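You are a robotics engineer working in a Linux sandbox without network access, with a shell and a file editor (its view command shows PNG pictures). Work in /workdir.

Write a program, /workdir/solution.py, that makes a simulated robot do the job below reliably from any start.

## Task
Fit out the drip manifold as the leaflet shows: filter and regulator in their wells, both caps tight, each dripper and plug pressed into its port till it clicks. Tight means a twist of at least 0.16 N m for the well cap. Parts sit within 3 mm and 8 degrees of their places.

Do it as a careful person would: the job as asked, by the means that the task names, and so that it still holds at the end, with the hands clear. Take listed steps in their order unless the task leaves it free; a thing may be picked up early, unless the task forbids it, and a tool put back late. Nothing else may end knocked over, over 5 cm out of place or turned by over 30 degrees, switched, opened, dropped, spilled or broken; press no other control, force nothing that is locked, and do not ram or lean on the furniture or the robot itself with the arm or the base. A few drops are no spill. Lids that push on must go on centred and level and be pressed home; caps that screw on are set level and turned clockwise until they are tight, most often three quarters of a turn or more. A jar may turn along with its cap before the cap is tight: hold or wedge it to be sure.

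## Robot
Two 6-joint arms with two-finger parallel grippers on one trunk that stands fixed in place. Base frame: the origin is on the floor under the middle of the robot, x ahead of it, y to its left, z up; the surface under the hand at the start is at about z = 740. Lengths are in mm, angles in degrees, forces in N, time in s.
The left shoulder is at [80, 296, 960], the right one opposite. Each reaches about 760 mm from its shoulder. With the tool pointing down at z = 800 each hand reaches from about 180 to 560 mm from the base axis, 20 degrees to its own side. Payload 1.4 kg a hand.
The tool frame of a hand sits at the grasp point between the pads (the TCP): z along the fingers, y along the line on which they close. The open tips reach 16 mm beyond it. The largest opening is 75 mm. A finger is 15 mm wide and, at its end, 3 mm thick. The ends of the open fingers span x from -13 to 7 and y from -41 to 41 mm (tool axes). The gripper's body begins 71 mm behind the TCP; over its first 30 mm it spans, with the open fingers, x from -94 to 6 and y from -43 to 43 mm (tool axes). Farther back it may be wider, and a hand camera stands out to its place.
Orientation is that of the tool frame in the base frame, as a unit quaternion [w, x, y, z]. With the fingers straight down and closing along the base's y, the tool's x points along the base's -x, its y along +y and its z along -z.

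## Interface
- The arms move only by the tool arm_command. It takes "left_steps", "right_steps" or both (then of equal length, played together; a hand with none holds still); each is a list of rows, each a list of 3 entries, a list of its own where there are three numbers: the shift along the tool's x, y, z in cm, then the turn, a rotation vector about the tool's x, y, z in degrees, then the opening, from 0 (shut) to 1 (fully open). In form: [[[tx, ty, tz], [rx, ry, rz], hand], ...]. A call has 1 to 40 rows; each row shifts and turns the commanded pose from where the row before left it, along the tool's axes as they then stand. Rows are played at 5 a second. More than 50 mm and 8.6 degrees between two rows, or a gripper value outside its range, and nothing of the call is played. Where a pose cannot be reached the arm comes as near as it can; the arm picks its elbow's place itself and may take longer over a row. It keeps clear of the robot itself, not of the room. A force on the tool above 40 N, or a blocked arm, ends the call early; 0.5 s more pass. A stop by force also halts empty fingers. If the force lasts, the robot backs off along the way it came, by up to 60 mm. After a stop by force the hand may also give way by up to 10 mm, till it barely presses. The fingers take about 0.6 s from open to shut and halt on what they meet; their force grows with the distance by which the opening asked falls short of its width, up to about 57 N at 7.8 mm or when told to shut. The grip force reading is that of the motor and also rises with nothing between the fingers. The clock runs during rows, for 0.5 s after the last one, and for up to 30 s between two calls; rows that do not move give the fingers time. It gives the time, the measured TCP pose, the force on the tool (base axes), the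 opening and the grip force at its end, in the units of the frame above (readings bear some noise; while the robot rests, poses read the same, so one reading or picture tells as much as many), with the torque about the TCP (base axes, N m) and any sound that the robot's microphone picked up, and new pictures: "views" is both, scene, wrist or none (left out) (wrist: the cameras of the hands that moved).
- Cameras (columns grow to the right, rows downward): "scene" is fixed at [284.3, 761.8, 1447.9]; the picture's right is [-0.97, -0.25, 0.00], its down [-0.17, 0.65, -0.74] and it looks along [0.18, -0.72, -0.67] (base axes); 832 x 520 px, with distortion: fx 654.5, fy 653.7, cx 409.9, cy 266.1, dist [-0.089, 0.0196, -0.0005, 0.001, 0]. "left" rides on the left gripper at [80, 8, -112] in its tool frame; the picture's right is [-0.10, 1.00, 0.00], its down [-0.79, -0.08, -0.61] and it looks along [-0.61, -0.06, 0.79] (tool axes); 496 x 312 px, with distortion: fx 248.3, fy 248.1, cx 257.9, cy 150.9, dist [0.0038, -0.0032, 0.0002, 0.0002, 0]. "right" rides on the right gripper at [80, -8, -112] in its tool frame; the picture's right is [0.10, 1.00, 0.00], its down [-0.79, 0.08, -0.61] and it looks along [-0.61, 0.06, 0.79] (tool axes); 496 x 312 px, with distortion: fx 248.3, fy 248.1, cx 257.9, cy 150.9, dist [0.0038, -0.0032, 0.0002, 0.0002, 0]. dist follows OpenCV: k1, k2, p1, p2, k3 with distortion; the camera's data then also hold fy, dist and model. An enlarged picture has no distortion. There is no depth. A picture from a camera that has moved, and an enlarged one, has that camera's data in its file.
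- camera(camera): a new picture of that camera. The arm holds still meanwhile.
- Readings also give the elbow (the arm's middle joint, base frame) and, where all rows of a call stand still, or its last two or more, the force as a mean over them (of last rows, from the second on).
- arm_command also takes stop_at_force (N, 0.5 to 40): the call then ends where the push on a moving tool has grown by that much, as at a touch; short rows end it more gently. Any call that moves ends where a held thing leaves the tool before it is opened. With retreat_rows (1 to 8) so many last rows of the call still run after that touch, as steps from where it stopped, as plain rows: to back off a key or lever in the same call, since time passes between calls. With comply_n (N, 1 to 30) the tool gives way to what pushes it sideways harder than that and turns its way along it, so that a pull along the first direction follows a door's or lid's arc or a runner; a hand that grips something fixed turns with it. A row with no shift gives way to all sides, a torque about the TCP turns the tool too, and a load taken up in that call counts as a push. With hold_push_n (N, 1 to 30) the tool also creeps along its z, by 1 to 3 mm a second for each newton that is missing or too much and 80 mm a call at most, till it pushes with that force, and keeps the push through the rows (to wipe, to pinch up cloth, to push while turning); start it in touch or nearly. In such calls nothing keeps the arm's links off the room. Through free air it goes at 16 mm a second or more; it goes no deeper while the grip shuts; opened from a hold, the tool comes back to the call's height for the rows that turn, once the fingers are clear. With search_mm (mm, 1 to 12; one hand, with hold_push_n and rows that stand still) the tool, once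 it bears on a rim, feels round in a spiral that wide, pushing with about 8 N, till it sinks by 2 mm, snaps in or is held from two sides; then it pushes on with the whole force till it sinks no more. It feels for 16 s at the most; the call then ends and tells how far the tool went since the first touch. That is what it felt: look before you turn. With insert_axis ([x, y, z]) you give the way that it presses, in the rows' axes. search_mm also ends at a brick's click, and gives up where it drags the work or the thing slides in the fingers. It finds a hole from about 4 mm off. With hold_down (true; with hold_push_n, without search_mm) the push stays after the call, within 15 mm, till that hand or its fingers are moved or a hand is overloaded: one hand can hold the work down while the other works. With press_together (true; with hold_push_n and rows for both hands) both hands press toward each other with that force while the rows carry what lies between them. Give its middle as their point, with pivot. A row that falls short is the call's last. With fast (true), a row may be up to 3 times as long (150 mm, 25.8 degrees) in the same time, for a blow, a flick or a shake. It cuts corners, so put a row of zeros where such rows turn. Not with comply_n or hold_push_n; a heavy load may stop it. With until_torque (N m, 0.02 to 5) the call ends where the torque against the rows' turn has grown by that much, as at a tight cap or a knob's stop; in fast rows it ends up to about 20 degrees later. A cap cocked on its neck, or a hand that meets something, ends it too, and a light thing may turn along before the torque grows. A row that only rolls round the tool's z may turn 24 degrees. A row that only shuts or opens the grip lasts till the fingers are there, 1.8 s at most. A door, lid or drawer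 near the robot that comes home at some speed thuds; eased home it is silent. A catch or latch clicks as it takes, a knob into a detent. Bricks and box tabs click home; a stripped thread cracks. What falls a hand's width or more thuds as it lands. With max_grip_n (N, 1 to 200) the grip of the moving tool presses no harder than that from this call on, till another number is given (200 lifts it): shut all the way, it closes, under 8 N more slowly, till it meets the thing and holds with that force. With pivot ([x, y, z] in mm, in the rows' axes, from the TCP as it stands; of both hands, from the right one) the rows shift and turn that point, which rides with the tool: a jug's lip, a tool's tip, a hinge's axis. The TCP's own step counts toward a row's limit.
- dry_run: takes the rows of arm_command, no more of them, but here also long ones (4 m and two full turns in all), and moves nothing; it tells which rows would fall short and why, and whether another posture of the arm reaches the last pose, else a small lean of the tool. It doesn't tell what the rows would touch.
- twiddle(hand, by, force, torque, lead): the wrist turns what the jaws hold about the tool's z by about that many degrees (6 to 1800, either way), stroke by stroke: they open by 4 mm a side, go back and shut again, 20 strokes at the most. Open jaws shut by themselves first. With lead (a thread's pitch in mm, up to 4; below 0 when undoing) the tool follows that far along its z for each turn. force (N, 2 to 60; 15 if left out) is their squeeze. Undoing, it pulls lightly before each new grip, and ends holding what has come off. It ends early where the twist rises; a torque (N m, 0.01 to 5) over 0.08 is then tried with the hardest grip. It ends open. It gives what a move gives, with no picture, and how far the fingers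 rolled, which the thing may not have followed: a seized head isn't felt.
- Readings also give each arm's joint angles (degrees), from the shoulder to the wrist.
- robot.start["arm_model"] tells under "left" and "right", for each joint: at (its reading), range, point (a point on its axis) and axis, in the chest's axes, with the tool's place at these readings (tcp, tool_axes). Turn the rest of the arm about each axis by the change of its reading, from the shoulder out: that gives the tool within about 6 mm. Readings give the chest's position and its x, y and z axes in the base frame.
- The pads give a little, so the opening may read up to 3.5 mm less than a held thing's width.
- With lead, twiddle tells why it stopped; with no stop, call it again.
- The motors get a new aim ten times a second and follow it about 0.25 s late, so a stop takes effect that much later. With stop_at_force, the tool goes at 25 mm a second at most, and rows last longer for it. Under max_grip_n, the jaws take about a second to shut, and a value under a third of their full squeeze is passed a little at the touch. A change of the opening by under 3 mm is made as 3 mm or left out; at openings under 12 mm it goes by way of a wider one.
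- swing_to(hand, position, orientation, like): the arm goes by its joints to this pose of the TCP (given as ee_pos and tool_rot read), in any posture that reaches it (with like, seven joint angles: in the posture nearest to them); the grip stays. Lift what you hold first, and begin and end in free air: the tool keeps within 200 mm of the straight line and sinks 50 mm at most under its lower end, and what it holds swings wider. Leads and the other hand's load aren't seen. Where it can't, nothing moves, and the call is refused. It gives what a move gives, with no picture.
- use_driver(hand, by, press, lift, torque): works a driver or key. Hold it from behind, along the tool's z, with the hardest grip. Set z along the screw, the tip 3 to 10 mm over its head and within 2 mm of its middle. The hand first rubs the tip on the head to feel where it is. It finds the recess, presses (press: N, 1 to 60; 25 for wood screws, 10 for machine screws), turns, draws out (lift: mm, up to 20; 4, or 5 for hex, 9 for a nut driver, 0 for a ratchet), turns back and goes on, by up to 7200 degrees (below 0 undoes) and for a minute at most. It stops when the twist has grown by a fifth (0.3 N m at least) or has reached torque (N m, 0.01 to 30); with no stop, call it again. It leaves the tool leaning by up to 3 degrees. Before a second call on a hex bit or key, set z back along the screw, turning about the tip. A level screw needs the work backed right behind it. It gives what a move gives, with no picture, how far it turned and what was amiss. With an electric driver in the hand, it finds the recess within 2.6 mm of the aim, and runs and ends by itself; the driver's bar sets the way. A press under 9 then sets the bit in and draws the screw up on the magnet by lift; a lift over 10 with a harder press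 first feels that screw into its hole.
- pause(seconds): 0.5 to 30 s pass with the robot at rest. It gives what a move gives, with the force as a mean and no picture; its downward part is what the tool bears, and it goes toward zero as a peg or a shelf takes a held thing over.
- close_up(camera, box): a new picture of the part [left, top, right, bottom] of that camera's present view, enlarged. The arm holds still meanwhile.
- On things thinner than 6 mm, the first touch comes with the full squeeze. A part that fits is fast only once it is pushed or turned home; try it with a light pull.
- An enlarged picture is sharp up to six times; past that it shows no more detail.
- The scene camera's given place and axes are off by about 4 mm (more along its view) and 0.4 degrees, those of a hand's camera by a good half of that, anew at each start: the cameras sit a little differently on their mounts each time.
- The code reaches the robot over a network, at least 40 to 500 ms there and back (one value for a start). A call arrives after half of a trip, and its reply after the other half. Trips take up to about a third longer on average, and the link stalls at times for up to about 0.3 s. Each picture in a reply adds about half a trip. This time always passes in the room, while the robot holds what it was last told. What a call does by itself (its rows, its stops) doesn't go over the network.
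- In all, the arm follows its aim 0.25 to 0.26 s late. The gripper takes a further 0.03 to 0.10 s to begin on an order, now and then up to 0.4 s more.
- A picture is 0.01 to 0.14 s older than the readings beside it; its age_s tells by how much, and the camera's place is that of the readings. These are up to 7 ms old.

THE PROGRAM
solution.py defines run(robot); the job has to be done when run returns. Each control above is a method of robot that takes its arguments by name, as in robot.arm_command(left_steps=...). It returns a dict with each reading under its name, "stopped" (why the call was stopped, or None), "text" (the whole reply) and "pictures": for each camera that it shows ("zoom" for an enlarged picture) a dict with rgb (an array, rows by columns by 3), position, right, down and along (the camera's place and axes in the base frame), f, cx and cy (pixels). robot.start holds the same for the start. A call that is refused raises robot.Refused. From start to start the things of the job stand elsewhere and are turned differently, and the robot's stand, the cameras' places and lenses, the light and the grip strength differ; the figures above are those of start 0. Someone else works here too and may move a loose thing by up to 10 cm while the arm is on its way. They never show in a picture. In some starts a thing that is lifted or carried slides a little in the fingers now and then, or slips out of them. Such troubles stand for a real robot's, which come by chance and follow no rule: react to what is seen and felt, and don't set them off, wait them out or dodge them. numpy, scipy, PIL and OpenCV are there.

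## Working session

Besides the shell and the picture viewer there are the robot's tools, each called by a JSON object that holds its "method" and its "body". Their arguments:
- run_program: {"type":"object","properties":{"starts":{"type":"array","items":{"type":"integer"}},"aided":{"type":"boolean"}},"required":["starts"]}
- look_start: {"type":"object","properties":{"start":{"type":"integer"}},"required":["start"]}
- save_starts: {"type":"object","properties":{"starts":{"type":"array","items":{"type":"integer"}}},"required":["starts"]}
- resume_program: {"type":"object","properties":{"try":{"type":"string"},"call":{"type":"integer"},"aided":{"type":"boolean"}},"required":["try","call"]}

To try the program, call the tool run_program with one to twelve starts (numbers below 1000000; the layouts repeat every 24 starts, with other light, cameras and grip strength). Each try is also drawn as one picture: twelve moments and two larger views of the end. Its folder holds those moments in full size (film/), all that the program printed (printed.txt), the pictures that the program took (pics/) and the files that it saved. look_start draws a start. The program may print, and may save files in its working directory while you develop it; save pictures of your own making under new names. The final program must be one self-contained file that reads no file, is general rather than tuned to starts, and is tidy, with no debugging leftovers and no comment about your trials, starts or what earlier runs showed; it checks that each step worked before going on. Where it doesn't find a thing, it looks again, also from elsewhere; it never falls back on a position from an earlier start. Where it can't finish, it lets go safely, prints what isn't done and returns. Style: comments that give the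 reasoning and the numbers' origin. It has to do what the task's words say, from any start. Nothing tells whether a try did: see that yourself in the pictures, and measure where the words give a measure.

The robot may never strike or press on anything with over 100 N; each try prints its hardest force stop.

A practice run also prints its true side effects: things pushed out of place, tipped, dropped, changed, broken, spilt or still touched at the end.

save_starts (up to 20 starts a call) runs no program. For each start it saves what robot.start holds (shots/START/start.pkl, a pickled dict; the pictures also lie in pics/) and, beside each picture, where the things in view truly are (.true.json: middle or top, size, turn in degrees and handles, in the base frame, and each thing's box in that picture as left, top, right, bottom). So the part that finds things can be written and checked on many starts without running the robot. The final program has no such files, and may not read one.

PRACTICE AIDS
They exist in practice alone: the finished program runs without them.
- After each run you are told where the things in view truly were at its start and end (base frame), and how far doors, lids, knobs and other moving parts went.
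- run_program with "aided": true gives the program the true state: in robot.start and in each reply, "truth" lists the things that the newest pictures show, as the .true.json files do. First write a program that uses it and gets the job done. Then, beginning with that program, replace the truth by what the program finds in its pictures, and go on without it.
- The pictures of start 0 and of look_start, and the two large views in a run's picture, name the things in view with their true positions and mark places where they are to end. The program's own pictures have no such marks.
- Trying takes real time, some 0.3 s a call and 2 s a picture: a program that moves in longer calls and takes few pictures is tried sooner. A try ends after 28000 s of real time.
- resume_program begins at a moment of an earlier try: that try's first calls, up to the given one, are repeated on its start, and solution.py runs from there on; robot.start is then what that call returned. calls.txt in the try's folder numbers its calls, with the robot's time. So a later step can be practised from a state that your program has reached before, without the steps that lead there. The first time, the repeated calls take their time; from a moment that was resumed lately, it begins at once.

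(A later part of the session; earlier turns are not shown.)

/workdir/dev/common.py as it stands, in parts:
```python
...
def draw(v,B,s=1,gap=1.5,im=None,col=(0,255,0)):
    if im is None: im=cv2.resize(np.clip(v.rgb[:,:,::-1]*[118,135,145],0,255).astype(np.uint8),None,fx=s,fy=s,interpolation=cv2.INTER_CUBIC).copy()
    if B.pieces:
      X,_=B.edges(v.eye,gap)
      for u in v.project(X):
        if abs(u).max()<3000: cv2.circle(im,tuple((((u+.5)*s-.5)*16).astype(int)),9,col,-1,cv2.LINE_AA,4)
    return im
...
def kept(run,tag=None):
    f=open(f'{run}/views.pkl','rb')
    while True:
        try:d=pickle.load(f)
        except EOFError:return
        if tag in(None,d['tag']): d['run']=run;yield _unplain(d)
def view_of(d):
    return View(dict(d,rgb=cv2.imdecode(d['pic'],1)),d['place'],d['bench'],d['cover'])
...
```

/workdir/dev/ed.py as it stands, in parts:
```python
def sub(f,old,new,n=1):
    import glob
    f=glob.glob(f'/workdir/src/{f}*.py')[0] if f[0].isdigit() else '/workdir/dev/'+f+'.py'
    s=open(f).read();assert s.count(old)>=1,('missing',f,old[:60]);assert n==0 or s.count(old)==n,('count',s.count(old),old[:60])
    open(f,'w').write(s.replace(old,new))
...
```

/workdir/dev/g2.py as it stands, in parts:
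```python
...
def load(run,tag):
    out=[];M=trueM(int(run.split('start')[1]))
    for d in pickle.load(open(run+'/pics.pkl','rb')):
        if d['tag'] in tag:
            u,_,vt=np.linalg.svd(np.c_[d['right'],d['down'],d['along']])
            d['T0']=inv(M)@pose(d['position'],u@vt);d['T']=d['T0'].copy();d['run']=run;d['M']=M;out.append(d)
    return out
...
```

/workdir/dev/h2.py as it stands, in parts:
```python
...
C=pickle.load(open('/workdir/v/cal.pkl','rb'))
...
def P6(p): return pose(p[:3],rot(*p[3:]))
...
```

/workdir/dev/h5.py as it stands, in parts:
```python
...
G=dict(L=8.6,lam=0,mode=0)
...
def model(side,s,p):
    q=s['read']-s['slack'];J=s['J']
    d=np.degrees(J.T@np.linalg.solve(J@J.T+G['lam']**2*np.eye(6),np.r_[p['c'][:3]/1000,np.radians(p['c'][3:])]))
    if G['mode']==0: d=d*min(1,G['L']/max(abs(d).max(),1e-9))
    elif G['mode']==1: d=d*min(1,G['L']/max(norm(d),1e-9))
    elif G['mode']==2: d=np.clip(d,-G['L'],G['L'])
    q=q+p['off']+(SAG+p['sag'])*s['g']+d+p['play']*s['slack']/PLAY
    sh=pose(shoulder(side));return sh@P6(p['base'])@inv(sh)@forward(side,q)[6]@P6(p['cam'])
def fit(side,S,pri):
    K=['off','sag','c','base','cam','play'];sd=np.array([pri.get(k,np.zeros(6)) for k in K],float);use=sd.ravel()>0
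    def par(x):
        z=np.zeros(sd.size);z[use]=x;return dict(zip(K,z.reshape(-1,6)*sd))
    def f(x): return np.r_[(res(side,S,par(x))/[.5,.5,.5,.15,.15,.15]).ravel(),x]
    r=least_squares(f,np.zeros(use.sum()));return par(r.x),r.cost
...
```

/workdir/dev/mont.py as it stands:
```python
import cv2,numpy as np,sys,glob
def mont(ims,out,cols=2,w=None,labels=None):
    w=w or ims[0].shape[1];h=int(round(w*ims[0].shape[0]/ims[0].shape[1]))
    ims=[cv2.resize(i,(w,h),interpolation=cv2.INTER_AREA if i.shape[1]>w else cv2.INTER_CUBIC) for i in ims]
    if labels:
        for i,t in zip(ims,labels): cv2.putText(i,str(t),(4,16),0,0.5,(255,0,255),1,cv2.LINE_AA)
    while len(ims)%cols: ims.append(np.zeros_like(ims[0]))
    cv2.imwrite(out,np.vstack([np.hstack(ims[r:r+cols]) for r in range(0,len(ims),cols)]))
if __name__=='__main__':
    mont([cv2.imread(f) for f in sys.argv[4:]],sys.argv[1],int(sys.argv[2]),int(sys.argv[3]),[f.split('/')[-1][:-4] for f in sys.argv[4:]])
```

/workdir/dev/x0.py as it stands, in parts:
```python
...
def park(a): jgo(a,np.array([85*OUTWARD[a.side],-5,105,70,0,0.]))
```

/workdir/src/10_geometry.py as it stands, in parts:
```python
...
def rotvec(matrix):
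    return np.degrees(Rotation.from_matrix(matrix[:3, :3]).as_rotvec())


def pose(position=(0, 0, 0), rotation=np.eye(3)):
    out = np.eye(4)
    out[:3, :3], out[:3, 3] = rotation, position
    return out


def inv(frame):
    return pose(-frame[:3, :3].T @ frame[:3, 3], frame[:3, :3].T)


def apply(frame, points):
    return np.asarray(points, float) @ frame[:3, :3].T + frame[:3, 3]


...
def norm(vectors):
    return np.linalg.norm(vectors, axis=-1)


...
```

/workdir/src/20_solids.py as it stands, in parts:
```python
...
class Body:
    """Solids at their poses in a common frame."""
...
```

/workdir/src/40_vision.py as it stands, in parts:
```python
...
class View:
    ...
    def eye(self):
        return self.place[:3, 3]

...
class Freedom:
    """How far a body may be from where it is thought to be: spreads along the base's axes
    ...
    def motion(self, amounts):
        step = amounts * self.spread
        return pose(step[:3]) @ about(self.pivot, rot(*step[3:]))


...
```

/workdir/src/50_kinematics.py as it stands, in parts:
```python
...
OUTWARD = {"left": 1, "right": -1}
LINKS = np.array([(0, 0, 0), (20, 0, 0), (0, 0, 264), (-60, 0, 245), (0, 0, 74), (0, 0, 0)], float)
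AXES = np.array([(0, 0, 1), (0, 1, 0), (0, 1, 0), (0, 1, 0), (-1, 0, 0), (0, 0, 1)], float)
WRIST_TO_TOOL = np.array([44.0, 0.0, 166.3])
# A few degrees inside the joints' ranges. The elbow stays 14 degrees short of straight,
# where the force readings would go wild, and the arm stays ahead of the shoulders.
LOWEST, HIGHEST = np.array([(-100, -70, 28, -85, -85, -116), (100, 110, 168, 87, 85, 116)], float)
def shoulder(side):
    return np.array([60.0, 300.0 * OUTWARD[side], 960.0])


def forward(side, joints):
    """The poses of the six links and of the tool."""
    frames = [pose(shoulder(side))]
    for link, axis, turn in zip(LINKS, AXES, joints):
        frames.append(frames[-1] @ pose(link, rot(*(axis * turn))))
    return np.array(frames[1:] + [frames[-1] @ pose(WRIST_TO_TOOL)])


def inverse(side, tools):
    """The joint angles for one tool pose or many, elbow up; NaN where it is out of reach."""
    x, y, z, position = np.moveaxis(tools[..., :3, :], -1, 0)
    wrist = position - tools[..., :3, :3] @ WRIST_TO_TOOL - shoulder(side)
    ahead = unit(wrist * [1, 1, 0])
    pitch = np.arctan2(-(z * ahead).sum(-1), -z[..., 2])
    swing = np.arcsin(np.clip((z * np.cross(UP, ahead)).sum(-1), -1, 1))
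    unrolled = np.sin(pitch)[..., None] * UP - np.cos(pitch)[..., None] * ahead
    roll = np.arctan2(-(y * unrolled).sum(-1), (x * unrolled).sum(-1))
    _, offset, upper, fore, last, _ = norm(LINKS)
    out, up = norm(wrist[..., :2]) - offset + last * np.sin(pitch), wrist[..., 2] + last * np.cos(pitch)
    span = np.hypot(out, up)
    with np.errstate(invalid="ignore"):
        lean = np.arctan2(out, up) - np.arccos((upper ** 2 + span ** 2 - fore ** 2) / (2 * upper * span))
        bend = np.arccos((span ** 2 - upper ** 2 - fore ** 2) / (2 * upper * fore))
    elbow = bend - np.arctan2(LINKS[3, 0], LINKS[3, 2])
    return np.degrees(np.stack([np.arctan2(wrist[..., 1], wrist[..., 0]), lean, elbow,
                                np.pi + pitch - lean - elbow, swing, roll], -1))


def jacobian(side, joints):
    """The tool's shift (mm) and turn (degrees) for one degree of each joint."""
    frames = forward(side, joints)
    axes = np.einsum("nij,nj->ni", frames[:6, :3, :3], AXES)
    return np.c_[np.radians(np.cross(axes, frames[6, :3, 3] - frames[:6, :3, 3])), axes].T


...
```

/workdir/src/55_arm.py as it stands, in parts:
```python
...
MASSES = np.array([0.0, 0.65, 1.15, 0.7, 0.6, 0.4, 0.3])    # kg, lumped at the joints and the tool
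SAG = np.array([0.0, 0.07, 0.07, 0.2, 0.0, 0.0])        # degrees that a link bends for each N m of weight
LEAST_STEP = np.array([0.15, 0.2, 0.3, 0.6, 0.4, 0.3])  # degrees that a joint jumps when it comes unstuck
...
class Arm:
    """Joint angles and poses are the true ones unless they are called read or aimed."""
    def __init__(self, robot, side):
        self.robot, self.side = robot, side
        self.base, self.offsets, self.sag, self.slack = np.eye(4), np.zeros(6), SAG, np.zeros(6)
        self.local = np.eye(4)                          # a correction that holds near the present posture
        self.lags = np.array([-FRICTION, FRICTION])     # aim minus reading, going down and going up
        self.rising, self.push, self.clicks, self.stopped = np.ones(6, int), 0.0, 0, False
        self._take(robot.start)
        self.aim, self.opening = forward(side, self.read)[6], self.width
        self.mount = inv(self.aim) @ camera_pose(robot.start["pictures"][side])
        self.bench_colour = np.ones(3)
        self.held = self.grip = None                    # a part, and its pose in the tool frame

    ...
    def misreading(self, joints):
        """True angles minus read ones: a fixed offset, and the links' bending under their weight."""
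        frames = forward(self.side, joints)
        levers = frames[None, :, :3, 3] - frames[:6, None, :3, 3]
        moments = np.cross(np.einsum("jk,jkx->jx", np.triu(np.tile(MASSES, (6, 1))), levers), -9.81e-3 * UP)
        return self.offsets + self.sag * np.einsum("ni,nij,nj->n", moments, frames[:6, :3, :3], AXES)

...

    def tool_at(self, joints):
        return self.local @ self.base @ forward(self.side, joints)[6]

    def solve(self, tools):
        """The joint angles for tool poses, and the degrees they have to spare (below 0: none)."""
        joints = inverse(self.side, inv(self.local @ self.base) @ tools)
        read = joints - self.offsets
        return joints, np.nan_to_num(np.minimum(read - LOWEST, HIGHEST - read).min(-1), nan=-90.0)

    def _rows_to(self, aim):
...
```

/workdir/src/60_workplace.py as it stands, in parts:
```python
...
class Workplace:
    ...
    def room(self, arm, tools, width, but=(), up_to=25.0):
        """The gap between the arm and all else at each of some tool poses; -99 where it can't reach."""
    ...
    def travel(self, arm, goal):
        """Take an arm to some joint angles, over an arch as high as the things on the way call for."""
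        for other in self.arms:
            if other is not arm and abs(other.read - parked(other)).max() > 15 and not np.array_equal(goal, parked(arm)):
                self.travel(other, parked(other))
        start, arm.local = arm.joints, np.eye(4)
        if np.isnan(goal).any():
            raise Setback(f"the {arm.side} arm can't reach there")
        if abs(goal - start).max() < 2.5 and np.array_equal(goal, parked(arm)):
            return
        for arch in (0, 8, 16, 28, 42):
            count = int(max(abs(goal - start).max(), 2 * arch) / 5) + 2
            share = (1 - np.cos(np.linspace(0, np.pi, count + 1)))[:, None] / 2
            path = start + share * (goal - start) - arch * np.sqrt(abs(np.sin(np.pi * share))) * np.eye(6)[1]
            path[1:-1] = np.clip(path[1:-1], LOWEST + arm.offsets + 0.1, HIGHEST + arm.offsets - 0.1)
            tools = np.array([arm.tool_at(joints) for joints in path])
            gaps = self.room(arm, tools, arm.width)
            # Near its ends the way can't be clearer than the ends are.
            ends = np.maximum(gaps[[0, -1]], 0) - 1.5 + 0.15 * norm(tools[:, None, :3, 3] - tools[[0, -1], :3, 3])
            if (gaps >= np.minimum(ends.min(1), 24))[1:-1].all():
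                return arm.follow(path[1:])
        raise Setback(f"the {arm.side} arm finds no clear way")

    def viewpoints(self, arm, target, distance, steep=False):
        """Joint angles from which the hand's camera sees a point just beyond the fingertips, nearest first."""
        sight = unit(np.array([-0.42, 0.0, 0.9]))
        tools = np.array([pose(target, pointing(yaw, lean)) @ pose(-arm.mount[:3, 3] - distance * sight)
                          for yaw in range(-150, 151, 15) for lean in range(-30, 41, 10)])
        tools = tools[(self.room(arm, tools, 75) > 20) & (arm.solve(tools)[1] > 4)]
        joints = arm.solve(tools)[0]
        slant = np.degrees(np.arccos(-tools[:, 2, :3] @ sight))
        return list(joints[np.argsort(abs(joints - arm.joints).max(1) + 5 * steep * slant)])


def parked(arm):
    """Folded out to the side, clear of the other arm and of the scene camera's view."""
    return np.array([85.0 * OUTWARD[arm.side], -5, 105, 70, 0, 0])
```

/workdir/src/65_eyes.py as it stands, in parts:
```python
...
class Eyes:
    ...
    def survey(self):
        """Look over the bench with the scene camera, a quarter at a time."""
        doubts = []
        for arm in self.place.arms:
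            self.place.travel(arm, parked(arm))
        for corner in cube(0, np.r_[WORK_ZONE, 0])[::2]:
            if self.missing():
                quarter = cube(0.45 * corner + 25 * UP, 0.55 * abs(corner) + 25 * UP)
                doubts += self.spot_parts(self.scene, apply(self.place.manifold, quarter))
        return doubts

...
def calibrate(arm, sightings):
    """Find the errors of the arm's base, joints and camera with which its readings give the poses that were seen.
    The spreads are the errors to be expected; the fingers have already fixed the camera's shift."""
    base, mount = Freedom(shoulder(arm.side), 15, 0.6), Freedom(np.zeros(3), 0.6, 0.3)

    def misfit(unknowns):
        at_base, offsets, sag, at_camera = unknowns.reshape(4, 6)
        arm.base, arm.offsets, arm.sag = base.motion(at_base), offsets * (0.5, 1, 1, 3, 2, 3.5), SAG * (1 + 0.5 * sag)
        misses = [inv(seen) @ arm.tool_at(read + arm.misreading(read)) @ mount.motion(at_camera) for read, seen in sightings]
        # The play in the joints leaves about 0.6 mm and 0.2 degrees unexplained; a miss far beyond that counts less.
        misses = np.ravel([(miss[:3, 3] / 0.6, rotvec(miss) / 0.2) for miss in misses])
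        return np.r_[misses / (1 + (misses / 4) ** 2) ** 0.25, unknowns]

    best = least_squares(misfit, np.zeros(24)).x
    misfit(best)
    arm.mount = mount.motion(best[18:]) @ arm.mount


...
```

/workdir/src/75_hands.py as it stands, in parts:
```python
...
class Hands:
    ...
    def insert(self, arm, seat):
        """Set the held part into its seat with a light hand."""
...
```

```bash
cd /workdir/dev && export OMP_NUM_THREADS=1 OPENBLAS_NUM_THREADS=1 && cat > h6.py <<'EOF'
from h5 import *
G.update(mode=0,L=7,lam=0)
for k in [('1_start2','left'),('_start31','left')]:
    S=C[k];p,c=fit(k[1],S,A)
    print(k,{a:b.round(1).tolist() for a,b in p.items()})
    for s in sorted(S,key=lambda a:a['read'][2]):
        T=model(k[1],s,p);d=np.degrees(np.linalg.solve(s['J'],p['c']/1000));print(s['read'].round(),(s['seen']-T)[:3,3].round(1),rotvec(s['seen']@inv(T)).round(1),'%.2f'%s['q'],d.round(1))
EOF
time python h6.py | head -60
```

```text
('1_start2', 'left') {'off': [-0.0, 0.7, -0.7, 6.7, 2.2, -0.5], 'sag': [0.0, 0.0, 0.0, 0.4, -0.0, 0.0], 'c': [22.6, -5.4, -2.1, 0.0, 0.0, 0.0], 'base': [3.1, -0.6, -3.1, 0.1, -0.8, -0.1], 'cam': [-1.3, -0.0, 2.2, 0.1, 0.0, -0.0], 'play': [0.0, 0.0, 0.0, 0.0, 0.0, 0.0]}
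[-13.  65.  33.  80. -50. -88.] [-0.4  0.7 -2.3] [-0.1  0.2  0.4] 0.71 [ -0.   15.3 -29.5  14.1   0.   -0. ]
[-48.  61.  36.  80.  30. -93.] [-0.5  0.   0.3] [-0.5  0.1  0.2] 0.71 [  1.5  10.  -18.7   7.9  -0.1   1.7]
[ -26.   56.   42.   79.  -11. -102.] [-1.3  0.4 -0.1] [-0.1  0.3  0.3] 0.70 [  0.6  10.3 -18.8   8.6  -0.    0.6]
[-57.  63.  45.  79.  39.  75.] [0.7 0.7 0.4] [-0.2  0.1  0.1] 0.69 [  1.8   6.4 -11.9   4.1   0.2   2.3]
[-40.  46.  60.  68.   9. 111.] [ 0.1 -0.   0.6] [-0.1  0.   0.1] 0.64 [  1.3   6.2 -10.3   4.   -0.1   1.3]
[-14.  50.  65.  65. -39.  91.] [-1.2  0.3  1.3] [-0.   0.2  0.2] 0.69 [  0.    6.5 -11.3   4.8  -0.    0. ]
[-35.  33.  66.  70.   1.  -5.] [ 2.5 -0.4 -1.5] [ 0.1  0.2 -0.1] 0.75 [ 1.1  5.8 -8.7  2.8 -0.2  1.1]
[-48.  35.  68.  67.  18. -62.] [-0.2 -0.2  0.2] [-0.  -0.2 -0.2] 0.75 [ 1.7  4.9 -7.4  1.9 -0.3  1.8]
[-28.  42.  74.  42. -35.  55.] [-0.  -0.3 -0.7] [ 0.2 -0.1  0.1] 0.79 [ 0.7  5.7 -9.4  4.1 -0.3  0.8]
[-45.  33.  90.  26.   7. -13.] [-0.2 -0.8  1.5] [ 0.2 -0.2 -0.2] 0.73 [ 1.6  4.3 -6.4  1.9 -0.8  1.4]
[  -6.   45.   91.   36.  -49. -100.] [ 0.1 -1.1  0.2] [ 0.2 -0.2  0. ] 0.57 [-0.4  4.5 -7.9  2.9  0.1 -0.6]
[-27.  25. 103.  26. -16.  30.] [ 0.  -0.1  1.5] [ 0.3 -0.2 -0.1] 0.79 [ 0.8  4.7 -6.5  1.9 -0.4  0.7]
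[-64.  26. 103.  38.  48. 107.] [0.8 0.6 0.7] [ 0.1 -0.1 -0.2] 0.72 [ 2.7  2.4 -2.9 -2.4 -0.6  3.9]
[-56.  29. 114.  -6.  30. -29.] [-0.1 -0.2 -2.3] [-0.2 -0.5 -0.6] 0.76 [ 2.3  3.2 -4.4  0.3 -1.6  1.9]
[  4.  26. 125.  10. -58.  69.] [ 0.8 -0.4  0.9] [-0.2 -0.4 -0. ] 0.71 [-1.2  3.7 -5.1 -0.3  0.4 -2.1]
[-22.  -4. 154. -18. -17.  15.] [-1.   0.5 -0.9] [0.1 0.3 0.1] 0.76 [ 0.8  5.9 -4.7 -1.1 -0.6  0.6]
('_start31', 'left') {'off': [-0.4, 0.7, -0.2, 2.6, 2.7, 2.7], 'sag': [0.0, -0.0, -0.0, 0.2, 0.9, 0.0], 'c': [8.4, -4.1, 1.8, 0.0, 0.0, 0.0], 'base': [3.7, 1.3, -5.1, -0.6, -1.1, -0.6], 'cam': [-0.6, 0.1, 0.2, 0.0, -0.0, 0.0], 'play': [0.0, 0.0, 0.0, 0.0, 0.0, 0.0]}
[ -24.   64.   34.   74.  -30. -100.] [ 0.4  1.3 -0.8] [0.1 0.5 0.2] 0.85 [ -0.    5.8 -11.7   5.9   0.   -0. ]
[-64.  70.  38.  74.  49.  84.] [ 0.9 -0.1  1.7] [-0.   0.1 -0. ] 0.84 [ 0.6  3.3 -7.   3.   0.   1. ]
[-34.  53.  47.  65. -17.  55.] [-0.1 -0.2  1. ] [ 0.1 -0.3 -0.2] 0.82 [ 0.1  3.7 -7.2  3.6 -0.   0.1]
[ -1.  51.  62.  77. -38. 108.] [ 0.2 -0.3  0.1] [-0.1 -0.2  0.2] 0.72 [-0.5  2.2 -4.5  1.9 -0.1 -0.6]
[-27.  43.  64.  66.   9. -71.] [0.4 0.  0.4] [-0.1  0.1 -0.1] 0.73 [ 0.   2.6 -4.9  2.3 -0.   0. ]
[-33.  32.  68.  68.   0.  -3.] [0.3 0.  0.8] [ 0.2  0.2 -0.1] 0.80 [ 0.2  2.5 -4.3  1.8 -0.   0.1]
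[ -59.   49.   68.   77.   48. -111.] [-1.2 -0.7 -1.5] [-0.1 -1.1  0. ] 0.62 [ 0.6  1.7 -3.5  1.1  0.2  0.9]
[-35.  34.  69.  75.  20. 100.] [-1.1  0.2 -1.4] [-0.2  0.2 -0. ] 0.78 [ 0.2  2.4 -4.2  1.7 -0.   0.2]
[ 12.  47.  71.  78. -48. -74.] [-0.   0.3 -0.4] [0.1 0.  0.2] 0.77 [-0.7  1.5 -3.1  0.8 -0.2 -1.1]
[-14.  31.  89.  50. -18.  60.] [-0.4  0.5 -0.2] [ 0.3 -0.1  0.1] 0.83 [-0.3  1.8 -3.3  1.4  0.  -0.3]
[-50.  32.  97.  31.  35. -58.] [-0.1 -0.2 -0.1] [-0.1  0.1 -0. ] 0.81 [ 0.5  1.4 -2.7  1.  -0.2  0.6]
[   7.   34.  110.   26.  -49. -102.] [-0.4 -1.  -0.1] [-0.1  0.2 -0.1] 0.77 [-0.8  0.9 -2.1  0.3  0.1 -1.2]
[-52.  32. 113.  24.  48. 103.] [ 0.1  0.8 -0.2] [ 0.3  0.1 -0. ] 0.74 [ 0.6  1.  -2.2  0.5 -0.1  0.9]
[-18.  -6. 127.  27.  -6.  10.] [-0.2 -0.4  1.4] [ 0.3 -0.1  0.2] 0.81 [-0.3  1.9 -2.2  0.2  0.1 -0.2]
[ 13.   9. 132.  18. -47.  64.] [ 0.4  0.  -0.8] [ 0.1 -0.1  0. ] 0.81 [-1.2  1.  -1.5 -0.6  0.4 -1.6]
[-39.  11. 141. -16.  29. -28.] [ 0.  -0.4 -0.5] [-0.   0.  -0.1] 0.81 [ 0.4  1.3 -2.2  0.8 -0.3  0.3]
[-19.  19. 148. -39. -34.  24.] [ 0.6 -0.5 -0.5] [-0.  -0.1 -0. ] 0.89 [-0.2  0.8 -2.2  1.4  0.2 -0.2]
[-36.  22. 152. -54.   5.  -2.] [0.3 0.9 1. ] [-0.1  0.1 -0.9] 0.70 [ 0.3  0.5 -2.2  1.7 -0.3  0.2]
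real	0m3.085s
user	0m3.054s
sys	0m0.032s
```

```bash
cd /workdir/dev && export OMP_NUM_THREADS=1 OPENBLAS_NUM_THREADS=1 && cat > h7.py <<'EOF'
from h5 import *
import h5
def model(side,s,p):
    q=s['read']-s['slack']+p['off']+(SAG+p['sag'])*s['g'];c=p['c'][:3]
    if G['mode']==0: m=abs(np.degrees(np.linalg.solve(s['J'],p['c']/1000))).max()
    elif G['mode']==1: m=norm(np.degrees(np.linalg.solve(s['J'],p['c']/1000)))
    elif G['mode']==2: m=abs(np.degrees(np.linalg.solve(s['J'],p['c']/1000)))[2]
    elif G['mode']==3: m=norm(c)/2.6/np.sin(np.radians(min(s['read'][2]-13.8,90)))
    share=(1+(m/G['L'])**G['lam'])**(-1/G['lam'])
    sh=pose(shoulder(side));return sh@P6(p['base'])@inv(sh)@pose(share*c)@forward(side,q)[6]@P6(p['cam'])
h5.model=model
KK=[('1_start2','left'),('_start30','left'),('_start31','left'),('_start33','right'),('_start31','right')]
if __name__=='__main__':
  for mode,L,lam in [(2,7,20),(2,7,6),(2,7,3),(2,8.5,6),(2,8.5,3),(2,5.5,6),(1,10,6),(3,8,6),(3,10,6)]:
    G.update(mode=mode,L=L,lam=lam);print(G,[round(fit(k[1],C[k],A)[1]) for k in KK])
EOF
time python h7.py | head -60
```

```text
{'L': 7, 'lam': 20, 'mode': 2} [141, 91, 137, 39, 78]
{'L': 7, 'lam': 6, 'mode': 2} [156, 93, 141, 40, 80]
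{'L': 7, 'lam': 3, 'mode': 2} [201, 104, 145, 41, 82]
{'L': 8.5, 'lam': 6, 'mode': 2} [135, 95, 140, 39, 80]
{'L': 8.5, 'lam': 3, 'mode': 2} [175, 103, 144, 41, 82]
{'L': 5.5, 'lam': 6, 'mode': 2} [195, 94, 143, 40, 81]
{'L': 10, 'lam': 6, 'mode': 1} [140, 95, 140, 39, 80]
{'L': 8, 'lam': 6, 'mode': 3} [274, 113, 147, 40, 86]
{'L': 10, 'lam': 6, 'mode': 3} [243, 107, 147, 39, 86]
real	0m39.582s
user	0m39.525s
sys	0m0.032s
```

```bash
cd /workdir/dev && export OMP_NUM_THREADS=1 OPENBLAS_NUM_THREADS=1 && cat > h8.py <<'EOF'
from h7 import *
import h7
G.update(mode=2,L=8,lam=30)
MU={k:np.zeros(6) for k in ['off','sag','c','base','cam','play']}
m0=h7.model
h5.model=lambda side,s,p:m0(side,s,{k:p[k]+MU[k] for k in p})
A=dict(off=(.5,1,1,4,2,2),sag=[0,.04,.04,.3,.5,0],c=[20]*3+[0]*3,base=[3]*3+[.6]*3,cam=[.6]*3+[.3]*3,play=[.1]*6)
for it in range(3):
    R=[fit(k[1],S,A) for k,S in C.items()];print([round(r[1]) for r in R])
    for k in ('sag','base','cam','play'): MU[k]=MU[k]+np.mean([r[0][k] for r in R],0)
for k in MU: print(k,MU[k].round(3).tolist(),np.std([r[0][k] for r in R],0))
for (k,S),(p,c) in zip(C.items(),R): print(k,p['off'].round(1),p['c'][:3].round(),res(k[1],S,p).std(0))
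EOF
time python h8.py | head -60
```

```text
[131, 61, 76, 49, 94, 43, 136, 78, 63, 39]
[126, 59, 74, 46, 92, 42, 131, 77, 60, 35]
[125, 59, 74, 45, 92, 41, 130, 77, 59, 34]
off [0.0, 0.0, 0.0, 0.0, 0.0, 0.0] [0.2  0.63 0.36 3.05 1.4  1.24]
sag [0.0, -0.006, -0.03, 0.251, 0.693, 0.0] [0.   0.02 0.03 0.11 0.3  0.  ]
c [0.0, 0.0, 0.0, 0.0, 0.0, 0.0] [12.61  2.89  2.45  0.    0.    0.  ]
base [1.053, 0.24, -3.723, -0.08, -0.91, -0.08] [1.26 2.15 1.33 0.33 0.25 0.3 ]
cam [-0.35, 0.045, 0.589, 0.068, 0.063, -0.014] [0.35 0.11 0.7  0.11 0.14 0.03]
play [0.0, 0.0, 0.0, 0.0, 0.0, 0.0] [0. 0. 0. 0. 0. 0.]
('1_start2', 'left') [ 0.2  0.3 -0.4  6.6  2.1 -0.6] [25. -6. -2.] [1.09 0.72 0.87 0.17 0.21 0.21]
('1_start2', 'right') [ 0.1 -0.1 -0.1 -3.2 -0.9 -1.3] [-12.   2.   3.] [0.36 0.48 0.43 0.18 0.22 0.16]
('_start28', 'left') [ 0.2 -1.1  0.8 -0.  -1.1 -0.4] [-3. -2. -3.] [0.61 0.42 0.58 0.11 0.27 0.09]
('_start28', 'right') [-0.   0.7 -0.5  1.6  0.7  1.4] [ 5. -2. -1.] [0.5  0.4  0.55 0.14 0.17 0.09]
('_start30', 'left') [-0.2 -1.  -0.2 -3.7 -0.3 -1.7] [-20.  -1.   3.] [0.68 0.74 0.56 0.15 0.16 0.23]
('_start30', 'right') [-0.2 -0.1  0.2  1.9  2.3 -0.8] [ 9.  1. -0.] [0.53 0.43 0.45 0.11 0.16 0.1 ]
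('_start31', 'left') [-0.4  0.7 -0.2  2.7  2.7  2.7] [ 9. -5.  3.] [0.92 0.46 0.64 0.29 0.24 0.22]
('_start31', 'right') [ 0.1 -0.1  0.4  1.4 -0.9 -0.2] [10.  4. -1.] [0.64 0.47 0.9  0.13 0.21 0.1 ]
('_start33', 'left') [-0.   0.6  0.2  1.6  0.5  0.4] [ 6. -1. -1.] [0.72 0.41 0.53 0.14 0.16 0.13]
('_start33', 'right') [ 0.2  0.3  0.3 -3.2 -0.9 -0.3] [-11.   0.   5.] [0.46 0.44 0.41 0.13 0.16 0.07]
real	0m30.258s
user	0m30.217s
sys	0m0.034s
```

```bash
cd /workdir && cat dev/ed.py
python - <<'EOF'
import sys;sys.path.insert(0,'dev')
from ed import *
sub('55','SAG = np.array([0.0, 0.07, 0.07, 0.2, 0.0, 0.0])        #','SAG = np.array([0.0, 0.06, 0.04, 0.45, 0.7, 0.0])       #')
sub('55','''        self.base, self.offsets, self.sag, self.slack = np.eye(4), np.zeros(6), SAG, np.zeros(6)
''','''        self.base, self.shift, self.offsets, self.sag, self.slack = np.eye(4), np.zeros(3), np.zeros(6), SAG, np.zeros(6)
''')
sub('55','''        self.aim, self.opening = forward(side, self.read)[6], self.width
''','''        self.aim, self.opening, self.first_read = forward(side, self.read)[6], self.width, self.read
        # An idle arm waits out at its side. On the scene camera's side it lies low, or its elbow would hide the bench.
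        in_view = robot.start["pictures"]["scene"]["position"][1] * OUTWARD[side] > 0
        self.parked = np.array([95.0 * OUTWARD[side], *((48, 55, 45) if in_view else (-5, 105, 70)), 0, 0])
''')
sub('55','''    def tool_at(self, joints):
        return self.local @ self.base @ forward(self.side, joints)[6]

    def solve(self, tools):
        """The joint angles for tool poses, and the degrees they have to spare (below 0: none)."""
        joints = inverse(self.side, inv(self.local @ self.base) @ tools)
        read = joints - self.offsets
        return joints, np.nan_to_num(np.minimum(read - LOWEST, HIGHEST - read).min(-1), nan=-90.0)
''','''    def shift_at(self, joints):
        """The readings are also off by a shift. It fades as the arm straightens: sightings bear out
        only as much of it as 8 degrees at the elbow can make."""
        return self.shift * 8 / np.fmax(abs(elbow_turn(joints, self.shift)), 8)[..., None]

    def tool_at(self, joints):
        return self.local @ self.base @ pose(self.shift_at(joints)) @ forward(self.side, joints)[6]

    def solve(self, tools):
        """The joint angles for tool poses, and the degrees they have to spare (below 0: none)."""
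        tools = inv(self.local @ self.base) @ tools
        places, shift = tools[..., :3, 3].copy(), self.shift / 2
        for _ in range(3):
            tools[..., :3, 3] = places - shift
            joints = inverse(self.side, tools)
            shift = self.shift_at(joints)
        spare = np.minimum(joints - LOWEST - np.maximum(self.offsets, 0), HIGHEST - joints + np.minimum(self.offsets, 0))
        return joints, np.nan_to_num(spare.min(-1), nan=-90.0)
''')
sub('50','''WRIST_TO_TOOL = np.array([44.0, 0.0, 166.3])
''','''WRIST_TO_TOOL = np.array([44.0, 0.0, 166.3])
CRANK = np.arctan2(LINKS[3, 0], LINKS[3, 2])        # radians by which the forearm is set off
''')
sub('50','''    elbow = bend - np.arctan2(LINKS[3, 0], LINKS[3, 2])
''','''    elbow = bend - CRANK
''')
sub('50','''def jacobian(side, joints):''','''def elbow_turn(joints, shift):
    """How far the elbow has to turn to shift the wrist, at one posture or many."""
    yaw, lean, elbow = np.radians(joints.T[:3])
    out, bend = shift[0] * np.cos(yaw) + shift[1] * np.sin(yaw), elbow + CRANK
    upper, fore = (out * np.sin(slant) + shift[2] * np.cos(slant) for slant in (lean, lean + bend))
    return -np.degrees((upper / norm(LINKS[3]) + fore / norm(LINKS[2])) / np.sin(bend))


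def jacobian(side, joints):''')
sub('60','''            if other is not arm and abs(other.read - parked(other)).max() > 15 and not np.array_equal(goal, parked(arm)):
                self.travel(other, parked(other))''','''            if other is not arm and goal is not arm.parked:
                self.park(other)''')
sub('60','''        if abs(goal - start).max() < 2.5 and np.array_equal(goal, parked(arm)):
            return
''','')
sub('60','''    def viewpoints(self''','''    def park(self, arm):
        if abs(arm.joints - arm.parked).max() > 12:
            self.travel(arm, arm.parked)

    def viewpoints(self''')
sub('60','for lean in range(-30, 41, 10)])','for lean in range(-40, 61, 10)])')
sub('60','tools = tools[(self.room(arm, tools, 75) > 20) &','tools = tools[(self.room(arm, tools, 75, up_to=40) > 35) &')
s=open('src/60_workplace.py').read();open('src/60_workplace.py','w').write(s[:s.index('\n\ndef parked')]+'\n\n')
sub('65','self.place.travel(arm, parked(arm))','self.place.park(arm)')
sub('65','place.travel(arm, parked(arm))','place.park(arm)')
sub('80','self.place.travel(arm, parked(arm))','self.place.park(arm)')
sub('65','''    base, mount = Freedom(shoulder(arm.side), 15, 0.6), Freedom(np.zeros(3), 0.6, 0.3)

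    def misfit(unknowns):
        at_base, offsets, sag, at_camera = unknowns.reshape(4, 6)
        arm.base, arm.offsets, arm.sag = base.motion(at_base), offsets * (0.5, 1, 1, 3, 2, 3.5), SAG * (1 + 0.5 * sag)
''','''    base, mount = Freedom(shoulder(arm.side), (9, 9, 4), 0.8), Freedom(np.zeros(3), 0.6, 0.3)

    def misfit(unknowns):
        at_camera, at_base, offsets, sag, shift = np.split(unknowns, [6, 12, 18, 24])
        arm.base, arm.offsets, arm.sag = base.motion(at_base), offsets * (0.4, 0.8, 0.6, 3.5, 2, 2), SAG * (1 + 0.5 * sag)
        # In the posture that the arm began in, the shift about makes up for the offsets.
        true, read = (forward(arm.side, arm.first_read + off)[6, :3, 3] for off in (arm.offsets, 0))
        arm.shift = read - true + 3 * shift
''')
sub('65','''    best = least_squares(misfit, np.zeros(24)).x
    misfit(best)
    arm.mount = mount.motion(best[18:]) @ arm.mount''','''    best = least_squares(misfit, np.zeros(27)).x
    misfit(best)
    arm.mount = mount.motion(best[:6]) @ arm.mount''')
EOF
cat dev/lay.py; cat > dev/h9.py <<'EOF'
from common import *
C=pickle.load(open('/workdir/v/cal.pkl','rb'))
class R: pass
for (run,side),S in C.items():
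    n=int(run.split('start')[1]);r=R();r.start=pickle.load(open(f'/workdir/shots/{n%24}/start.pkl','rb'));out=[]
    for first in (3,8):
        a=Arm(r,side);m0=a.mount;Q=np.array([s['read'] for s in S]);t=[first]
        for _ in range(5): t.append(norm(Q[:,None]-Q[t]).min(1).argmax())
        calibrate(a,[(S[i]['read']-S[i]['slack'],S[i]['seen']) for i in t]);cam=a.mount@inv(m0)
        E=np.array([(a.tool_at((q:=s['read']-s['slack'])+a.misreading(q))@cam-s['seen'])[:3,3] for i,s in enumerate(S) if i not in t])
        out.append('rms %s max %s'%(np.sqrt((E**2).mean(0)).round(1),abs(E).max(0).round(1)))
    T=np.array([s['seen'] for s in S]);e=max(norm((a.tool_at(q)-t)[:3,3]) for q,t in zip(a.solve(T)[0],T))
    print(n,side[0],*out,a.shift.round(),'solve err %.2f'%e)
EOF
cd dev; export OMP_NUM_THREADS=1 OPENBLAS_NUM_THREADS=1; time python h9.py
```

```text
def sub(f,old,new,n=1):
    import glob
    f=glob.glob(f'/workdir/src/{f}*.py')[0] if f[0].isdigit() else '/workdir/dev/'+f+'.py'
    s=open(f).read();assert s.count(old)>=1,('missing',f,old[:60]);assert n==0 or s.count(old)==n,('count',s.count(old),old[:60])
    open(f,'w').write(s.replace(old,new))
def between(f,a,b,new):
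    import glob
    f=glob.glob(f'/workdir/src/{f}*.py')[0] if f[0].isdigit() else '/workdir/dev/'+f+'.py'
    s=open(f).read();i=s.index(a);j=s.index(b,i+1) if b else len(s)
    open(f,'w').write(s[:i]+new+s[j:])
from common import *
class R: pass
SEATS={'filter':[(*FILTER_WELL,25)],'regulator':[(*REGULATOR_WELL,25)],'cap':[(*FILTER_WELL,54),(*REGULATOR_WELL,54)],
'red dripper':[NEAR_PORTS[0],FAR_PORTS[2]],'green dripper':[FAR_PORTS[0],NEAR_PORTS[3]],'blue dripper':[NEAR_PORTS[1],FAR_PORTS[3]],'plug':[FAR_PORTS[1],NEAR_PORTS[2]]}
LF=[(205,70),(227,39),(201,-114),(181,-44),(249,108),(231,-69),(234,78),(273,24),(208,98),(222,-50),(184,62),(231,122),(226,-111),(265,-114),(254,120),(184,82),(268,-109),(212,-98),(225,-112),(241,83),(232,-45),(251,23),(242,47),(239,-72)]
def layout(s):
    r=R();r.start=pickle.load(open(f'/workdir/shots/{s}/start.pkl','rb'));W=Workplace(r);W.manifold=trueM(s)
    W.block=W.manifold@pose((10,-280,0));W.leaflet=W.manifold@pose((*LF[s],0))
    for t in things(s):
        k=KIND.get(t['name'][:3])
        if k: W.parts.append(Part(k,k.resting(np.r_[t['centre'][:2],740],t['yaw']+180*(k is PLUG),min(k.tilts,key=lambda x:abs(x-t['tilt'])))))
    return W
def desc(h):
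    if h is None or h.arm is None: return '-'
    T=h.tool
    return '%.2f%s(L%.0f sl%.0f g%.0f sk%.0f e%.0f room%.1f)'%(h.merit,h.arm.side[0],np.degrees(np.arctan2(-T[2,0],-T[2,2])),np.degrees(np.arcsin(T[2,1])),h.grip.lean,h.grip.skew,h.arm.solve(T)[0][2],W.room(h.arm,T[None],h.opening,[p])[0])
if __name__=='__main__':
  for s in map(int,sys.argv[1:]):
    W=layout(s);t0=time.time();o=[];P0=[p.place for p in W.parts]
    for k in KINDS:
        for p,st in zip([p for p in W.parts if p.kind is k],SEATS[k.name]):
            seat=W.manifold@pose((*st,41.5)[:3]);puts=grips_at_seat(W,p,seat);h=best_take(W,p,p.place,puts);d=k.name[:3]+' '+desc(h);m=h.merit;c='%.0f'%(10*m)
            if m<.3:
                sh=plan_shifting(W,p,puts);d+=' S%.2f '%sh.merit+desc(sh.take);m=max(m,sh.merit);c='S%.0f'%(10*m)
            if m<.2:
                P1=[x.place for x in W.parts]
                for x,y in zip(W.parts,P0):x.place=y
                sh=plan_shifting(W,p,puts);d+=' E%.2f '%sh.merit+desc(sh.take);m=max(m,sh.merit);c='E%.0f'%(10*m)
                for x,y in zip(W.parts,P1):x.place=y
            o.append('\n   '+d+' at %s'%p.middle[:2].round() if m<.15 else c)
            p.place=seat
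    print(s,'%.0fs'%(time.time()-t0),' '.join(sorted(o,key=lambda x:len(x)>3)),flush=True)
2 l rms [1.5 1.1 1.8] max [2.9 2.1 2.9] rms [2.5 1.3 2.2] max [4.2 2.6 3.6] [ 25. -13.  -6.] solve err 0.30
2 r rms [0.8 0.5 0.6] max [2.1 1.  1. ] rms [0.7 0.5 0.7] max [1.8 0.8 1.3] [-11.  -2.   1.] solve err 0.27
28 l rms [0.6 0.7 0.9] max [1.2 2.  1.6] rms [0.5 0.6 1. ] max [1.1 1.5 1.8] [ 3.  1. -5.] solve err 0.00
28 r rms [0.7 0.6 0.9] max [1.2 1.3 1.7] rms [0.3 0.7 0.7] max [0.6 1.1 1.4] [ 5. -5. -2.] solve err 0.00
30 l rms [2.1 1.2 0.9] max [5.7 2.6 1.6] rms [2.  1.  1.6] max [5.8 1.9 3.8] [-16.  -4.  -1.] solve err 0.81
30 r rms [0.8 0.8 0.6] max [2.6 1.6 1.2] rms [0.7 1.1 0.3] max [1.7 2.6 0.7] [ 8. -0. -2.] solve err 0.00
31 l rms [1.3 0.9 1.3] max [4.1 2.4 3. ] rms [1.3 0.7 1. ] max [3.1 1.1 1.9] [10. -6.  2.] solve err 0.21
31 r rms [1.3 0.7 1.2] max [3.  1.2 2. ] rms [1.3 0.5 0.6] max [2.8 0.9 1.3] [ 9.  0. -0.] solve err 0.00
33 l rms [0.7 0.4 0.9] max [1.8 0.8 1.6] rms [0.9 0.4 1. ] max [2.6 0.9 2. ] [ 4. -5. -1.] solve err 0.00
33 r rms [0.6 0.5 0.7] max [1.3 1.  1.4] rms [0.8 0.5 0.6] max [2.  0.8 1.1] [-9.  9.  2.] solve err 0.00
real	0m10.796s
user	0m10.707s
sys	0m0.056s
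```

```bash
cd /workdir && python - <<'EOF'
import sys;sys.path.insert(0,'dev')
from ed import *
sub('55','''        for _ in range(3):
            tools[..., :3, 3] = places - shift
            joints = inverse(self.side, tools)
            shift = self.shift_at(joints)
''','''        for damping in (0, 0.3, 0.3, 1):
            tools[..., :3, 3] = places - shift
            joints = inverse(self.side, tools)
            shift = damping * shift + (1 - damping) * self.shift_at(joints)
''')
EOF
grep -h "PICK\|inhand\|INSERT\|inserted" runs/020_start0/log.txt | awk '{$1="";$2="";print}' | cut -c1-110 | sed 's/q\[.*//' | head -64
```

```text
  PICK filter [569. 145. 767.] 0.70 left L-45 sl-0 g-45 sk0 open46 
  inhand True q 0.51 moved [-0.7 0.6 1.21] 0.7 deg w 22.3 o034
  INSERT filter (0, 118) 0.88 left L-46 sl0 gNone skNone open33 
  inhand True q 0.78 moved [ 1.14 -0.04 -1.86] 0.3 deg w 22.3 o035
  inserted tries 1 fast False TRUE [480.0, 217.0, 793.0] y-97 t0
  PICK filter [475. 217. 796.] 0.72 left L1 sl2 g0 sk0 open46 
  PICK filter [624. 209. 752.] 0.43 left L-0 sl15 g-90 sk0 open38 
  PICK filter [616. 195. 752.] 0.46 left L-0 sl15 g90 sk0 open38 
  PICK filter [617. 198. 752.] 0.46 left L-0 sl15 g90 sk0 open38 
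  PICK filter [617. 193. 752.] 0.46 left L-0 sl15 g90 sk0 open38 
  PICK filter [625. 208. 752.] 0.42 left L-0 sl15 g-90 sk0 open38 
  PICK filter [580. 178. 752.] 0.54 left L20 sl-7 g-70 sk0 open38 
  PICK filter [594. 259. 752.] 0.70 left L0 sl8 g-90 sk0 open46 
  PICK filter [618. 199. 752.] 0.46 left L-0 sl15 g90 sk0 open38 
  PICK filter [618. 203. 752.] 0.46 left L-0 sl15 g90 sk0 open38 
  PICK regulator [351. 163. 767.] 0.74 left L-45 sl0 g-45 sk0 open42 
  inhand True q 0.67 moved [ 0.48 0.07 -0.91] 1.5 deg w 18.5 o114
  INSERT regulator (0, 45) 0.85 left L-46 sl1 gNone skNone open30 
  inhand True q 0.67 moved [0.33 0.09 0.14] 0.5 deg w 18.5 o115
  inserted tries 1 fast False TRUE [480.0, 146.0, 793.0] y29 t0
  PICK regulator [475. 146. 799.] 0.72 left L-47 sl-1 g-45 sk0 open42 
  PICK cap [462. 322. 756.] 0.80 left L30 sl-0 g30 sk0 open64 
  inhand True q 0.84 moved [-1.25 0.16 0.33] 2.0 deg w 40.1 o135
  INSERT cap (0, 118) 0.90 left L28 sl-1 gNone skNone open51 
  inhand True q 0.88 moved [ 0.21 -0.03 -0.4 ] 0.2 deg w 40.1 o136
  inserted tries 1 fast False TRUE [480.0, 218.0, 819.0] y-40 t0
  PICK cap [289. 281. 756.] 0.80 left L30 sl-0 g30 sk0 open64 
  inhand True q 0.80 moved [-0.9 0.56 0.28] 1.9 deg w 40.5 o144
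  INSERT cap (0, 45) 0.90 left L28 sl-1 gNone skNone open52 
  inhand True q 0.91 moved [0.02 0.01 0.09] 0.1 deg w 40.5 o145
  inserted tries 1 fast False TRUE [480.0, 145.0, 819.0] y-118 t0
  PICK red dripper [ 536. -278. 751.] 0.67 right L-25 sl-0 g65 sk0 open44 
  inhand True q 0.84 moved [-0.92 0.21 -0.11] 1.0 deg w 20.9 o153
  INSERT red dripper (-26, -20) 0.88 right L65 sl-0 gNone skNone open32 
  inhand True q 0.84 moved [-0.03 -0.01 -0. ] 0.1 deg w 20.9 o154
  inserted tries 1 fast False TRUE [454.0, 80.0, 797.0] y-164 t0
  PICK red dripper [341. 10. 751.] 0.60 right L45 sl0 g-45 sk0 open44 
  inhand True q 0.57 moved [-0.47 0.67 0.63] 2.2 deg w 20.7 o162
  INSERT red dripper (26, -108) 0.86 right L-43 sl-1 gNone skNone open32 
  inhand True q 0.90 moved [0.55 0.18 0.49] 5.2 deg w 20.7 o163
  inhand True q 0.93 moved [0.07 0.01 0.05] 0.7 deg w 20.7 o164
  inserted tries 1 fast False TRUE [506.0, -8.0, 797.0] y-111 t0
  PICK green dripper [343. -54. 751.] 0.72 right L-25 sl-0 g65 sk0 open44 
  inhand True q 0.87 moved [ 0.75 0.35 -0.68] 0.3 deg w 20.7 o172
  INSERT green dripper (-26, -152) 0.89 right L65 sl0 gNone skNone open32 
  inhand True q 0.85 moved [-0.14 0.05 0.23] 0.2 deg w 20.7 o173
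  inserted tries 3 fast False TRUE [454.0, -52.0, 797.0] y178 t0
  PICK green dripper [ 633. -231. 751.] 0.42 right L50 sl-0 g140 sk-30 open48 
  inhand True q 0.73 moved [-1.33 0.47 0.78] 0.5 deg w 24.1 o181
  PICK green dripper [325. 239. 751.] 0.79 left L-35 sl0 g55 sk0 open44 
  inhand True q 0.87 moved [-0.14 -0.22 -0.52] 2.3 deg w 20.7 o184
  INSERT green dripper (26, -20) 0.88 left L55 sl-1 gNone skNone open32 
  inhand True q 0.90 moved [-0.11 -0.03 0.1 ] 0.2 deg w 20.7 o185
  inserted tries 1 fast False TRUE [506.0, 80.0, 797.0] y-167 t0
  PICK blue dripper [356. 77. 751.] 0.88 left L-30 sl0 g-120 sk0 open44 
  inhand True q 0.90 moved [ 0.27 0.21 -0.79] 0.2 deg w 20.9 o193
  PICK blue dripper [316. 261. 751.] 0.78 left L-35 sl0 g55 sk0 open44 
  inhand True q 0.88 moved [ 0.25 0.28 -0.93] 0.1 deg w 20.7 o196
  INSERT blue dripper (-26, -64) 0.88 left L55 sl-0 gNone skNone open32 
  inhand True q 0.76 moved [-0.08 -0.02 0.2 ] 0.2 deg w 20.7 o197
  inserted tries 1 fast False TRUE [454.0, 36.0, 797.0] y166 t0
  PICK blue dripper [617. -16. 751.] 0.38 right L40 sl0 g-50 sk-30 open48 
  inhand True q 0.84 moved [-2.21 0.11 1.55] 0.5 deg w 24.1 o205
  PICK blue dripper [321. 140. 751.] 0.78 left L-30 sl-0 g60 sk0 open44 
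```

```bash
cd /workdir/dev && export OMP_NUM_THREADS=1 OPENBLAS_NUM_THREADS=1 && cat > i1.py <<'EOF'
from common import *
D=[d for r in ('020_start0','020_start2') for d in kept('/workdir/runs/'+r,'hand')]
from probe_plain import plain
pickle.dump([plain(d,globals()) for d in D],open('/workdir/v/hand.pkl','wb'))
P=[d for d in D if d['kind']=='plug'];ims=[]
for i,d in enumerate(P):
    g=d['grip'];print(i,d['run'][-1],d['n'],'lean %.0f'%np.degrees(np.arctan2(-g[0,2],-g[2,2])),apply(g,(0,0,19)).round(1),end=' | ')
    cv2.imwrite('/workdir/v/p%02d.png'%i,draw(view_of(d),Body()))
EOF
cat > probe_plain.py <<'EOF'
def plain(x,g):
    if isinstance(x,dict): return {k:plain(v,g) for k,v in x.items()}
    if isinstance(x,g['Body']): return ('Body',[(type(s).__name__,dict(c=s.hull.points,p=s.paint) if isinstance(s,g['Hull']) else s.__dict__,pl) for s,pl in x.pieces])
    return x
EOF
python i1.py; cd ..; rm -f v/a.jpg; python dev/mont.py v/a.jpg 4 480 v/p0[0-9].png v/p1[0-1].png
```

```text
0 0 218 lean -50 [2.4 0.1 9.2] | 1 0 219 lean -34 [ 2.5  1.  13.4] | 2 0 220 lean -42 [ 0.5  0.5 12.2] | 3 0 222 lean -42 [ 1.5  0.4 11.1] | 4 0 223 lean -37 [2.9 0.5 9.9] | 5 0 225 lean -36 [3.1 0.5 9.7] | 6 0 234 lean -68 [4.5 5.  8.8] | 7 0 237 lean 55 [ 1.  -0.8 10.1] | 8 0 238 lean 57 [-1.6  0.7 16.2] | 9 0 239 lean 13 [14.2 10.4 11. ] | 10 0 242 lean 55 [-0.4  0.8  8.8] | 11 0 243 lean 57 [-4.2  1.1 14.4] | 12 0 244 lean 56 [-0.6  0.2  7.7] | 13 0 245 lean 74 [ -7.5 -13.7   7.3] | 14 0 248 lean 55 [-1.2  0.   8.6] | 15 0 249 lean 55 [0.9 0.3 7. ] | 16 2 163 lean 130 [0.5 0.1 7.6] | 17 2 169 lean -65 [ 2.4 -0.2  8.5] | 18 2 170 lean -58 [2.6 0.7 9.8] | 19 2 172 lean -57 [3.6 0.9 8.4] | 20 2 174 lean -57 [3.9 1.  7.8] | 21 2 191 lean 140 [-0.7  0.2 10. ] | 22 2 194 lean 140 [ 1.1 -0.2  9.9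] | 23 2 197 lean 54 [-0.3 -1.1  8. ] | 24 2 198 lean 56 [-2.2  0.  11.8] | 25 2 199 lean 52 [13.1  3.5 14.1] | 26 2 200 lean 102 [ 6.  -0.2 15.7] | 27 2 203 lean -65 [ 1.4  0.1 10.5] | 28 2 204 lean -65 [-0.1  0.7 13.8] | 29 2 205 lean -36 [ 4.2 -0.5 14.2] | 30 2 206 lean -55 [ 1.7  1.5 11.4] | 31 2 207 lean -64 [ 0.8  0.9 12.6] | 32 2 210 lean -65 [ 1.6 -0.  10.1] | 33 2 211 lean -61 [-0.4  1.1 17.8] | 34 2 212 lean -64 [ 2.1  1.  13.4] | 35 2 214 lean -64 [ 2.1  1.2 13.3] | 36 2 227 lean -75 [ 2.1 -0.  10.5] | 37 2 230 lean 55 [-0.4 -0.   8.2] | 38 2 231 lean 57 [-3.1  0.4 13.4] | 39 2 232 lean 25 [-10.9  -0.2   6.3] | 40 2 233 lean 60 [-2.9  0.2 13.9] | 41 2 234 lean 16 [-11.1  -0.8   4.1] | 42 2 237 lean 65 [ 2.5  0.3 11.2] | 43 2 238 lean 63 [ 0.8  0.3 14.6] | 44 2 239 lean 41 [-9.5 -1.2  4.4] | 45 2 240 lean 64 [ 2.3  0.2 11.3] | 46 2 241 lean 12 [-5.3 -1.6  2.6] | 
```

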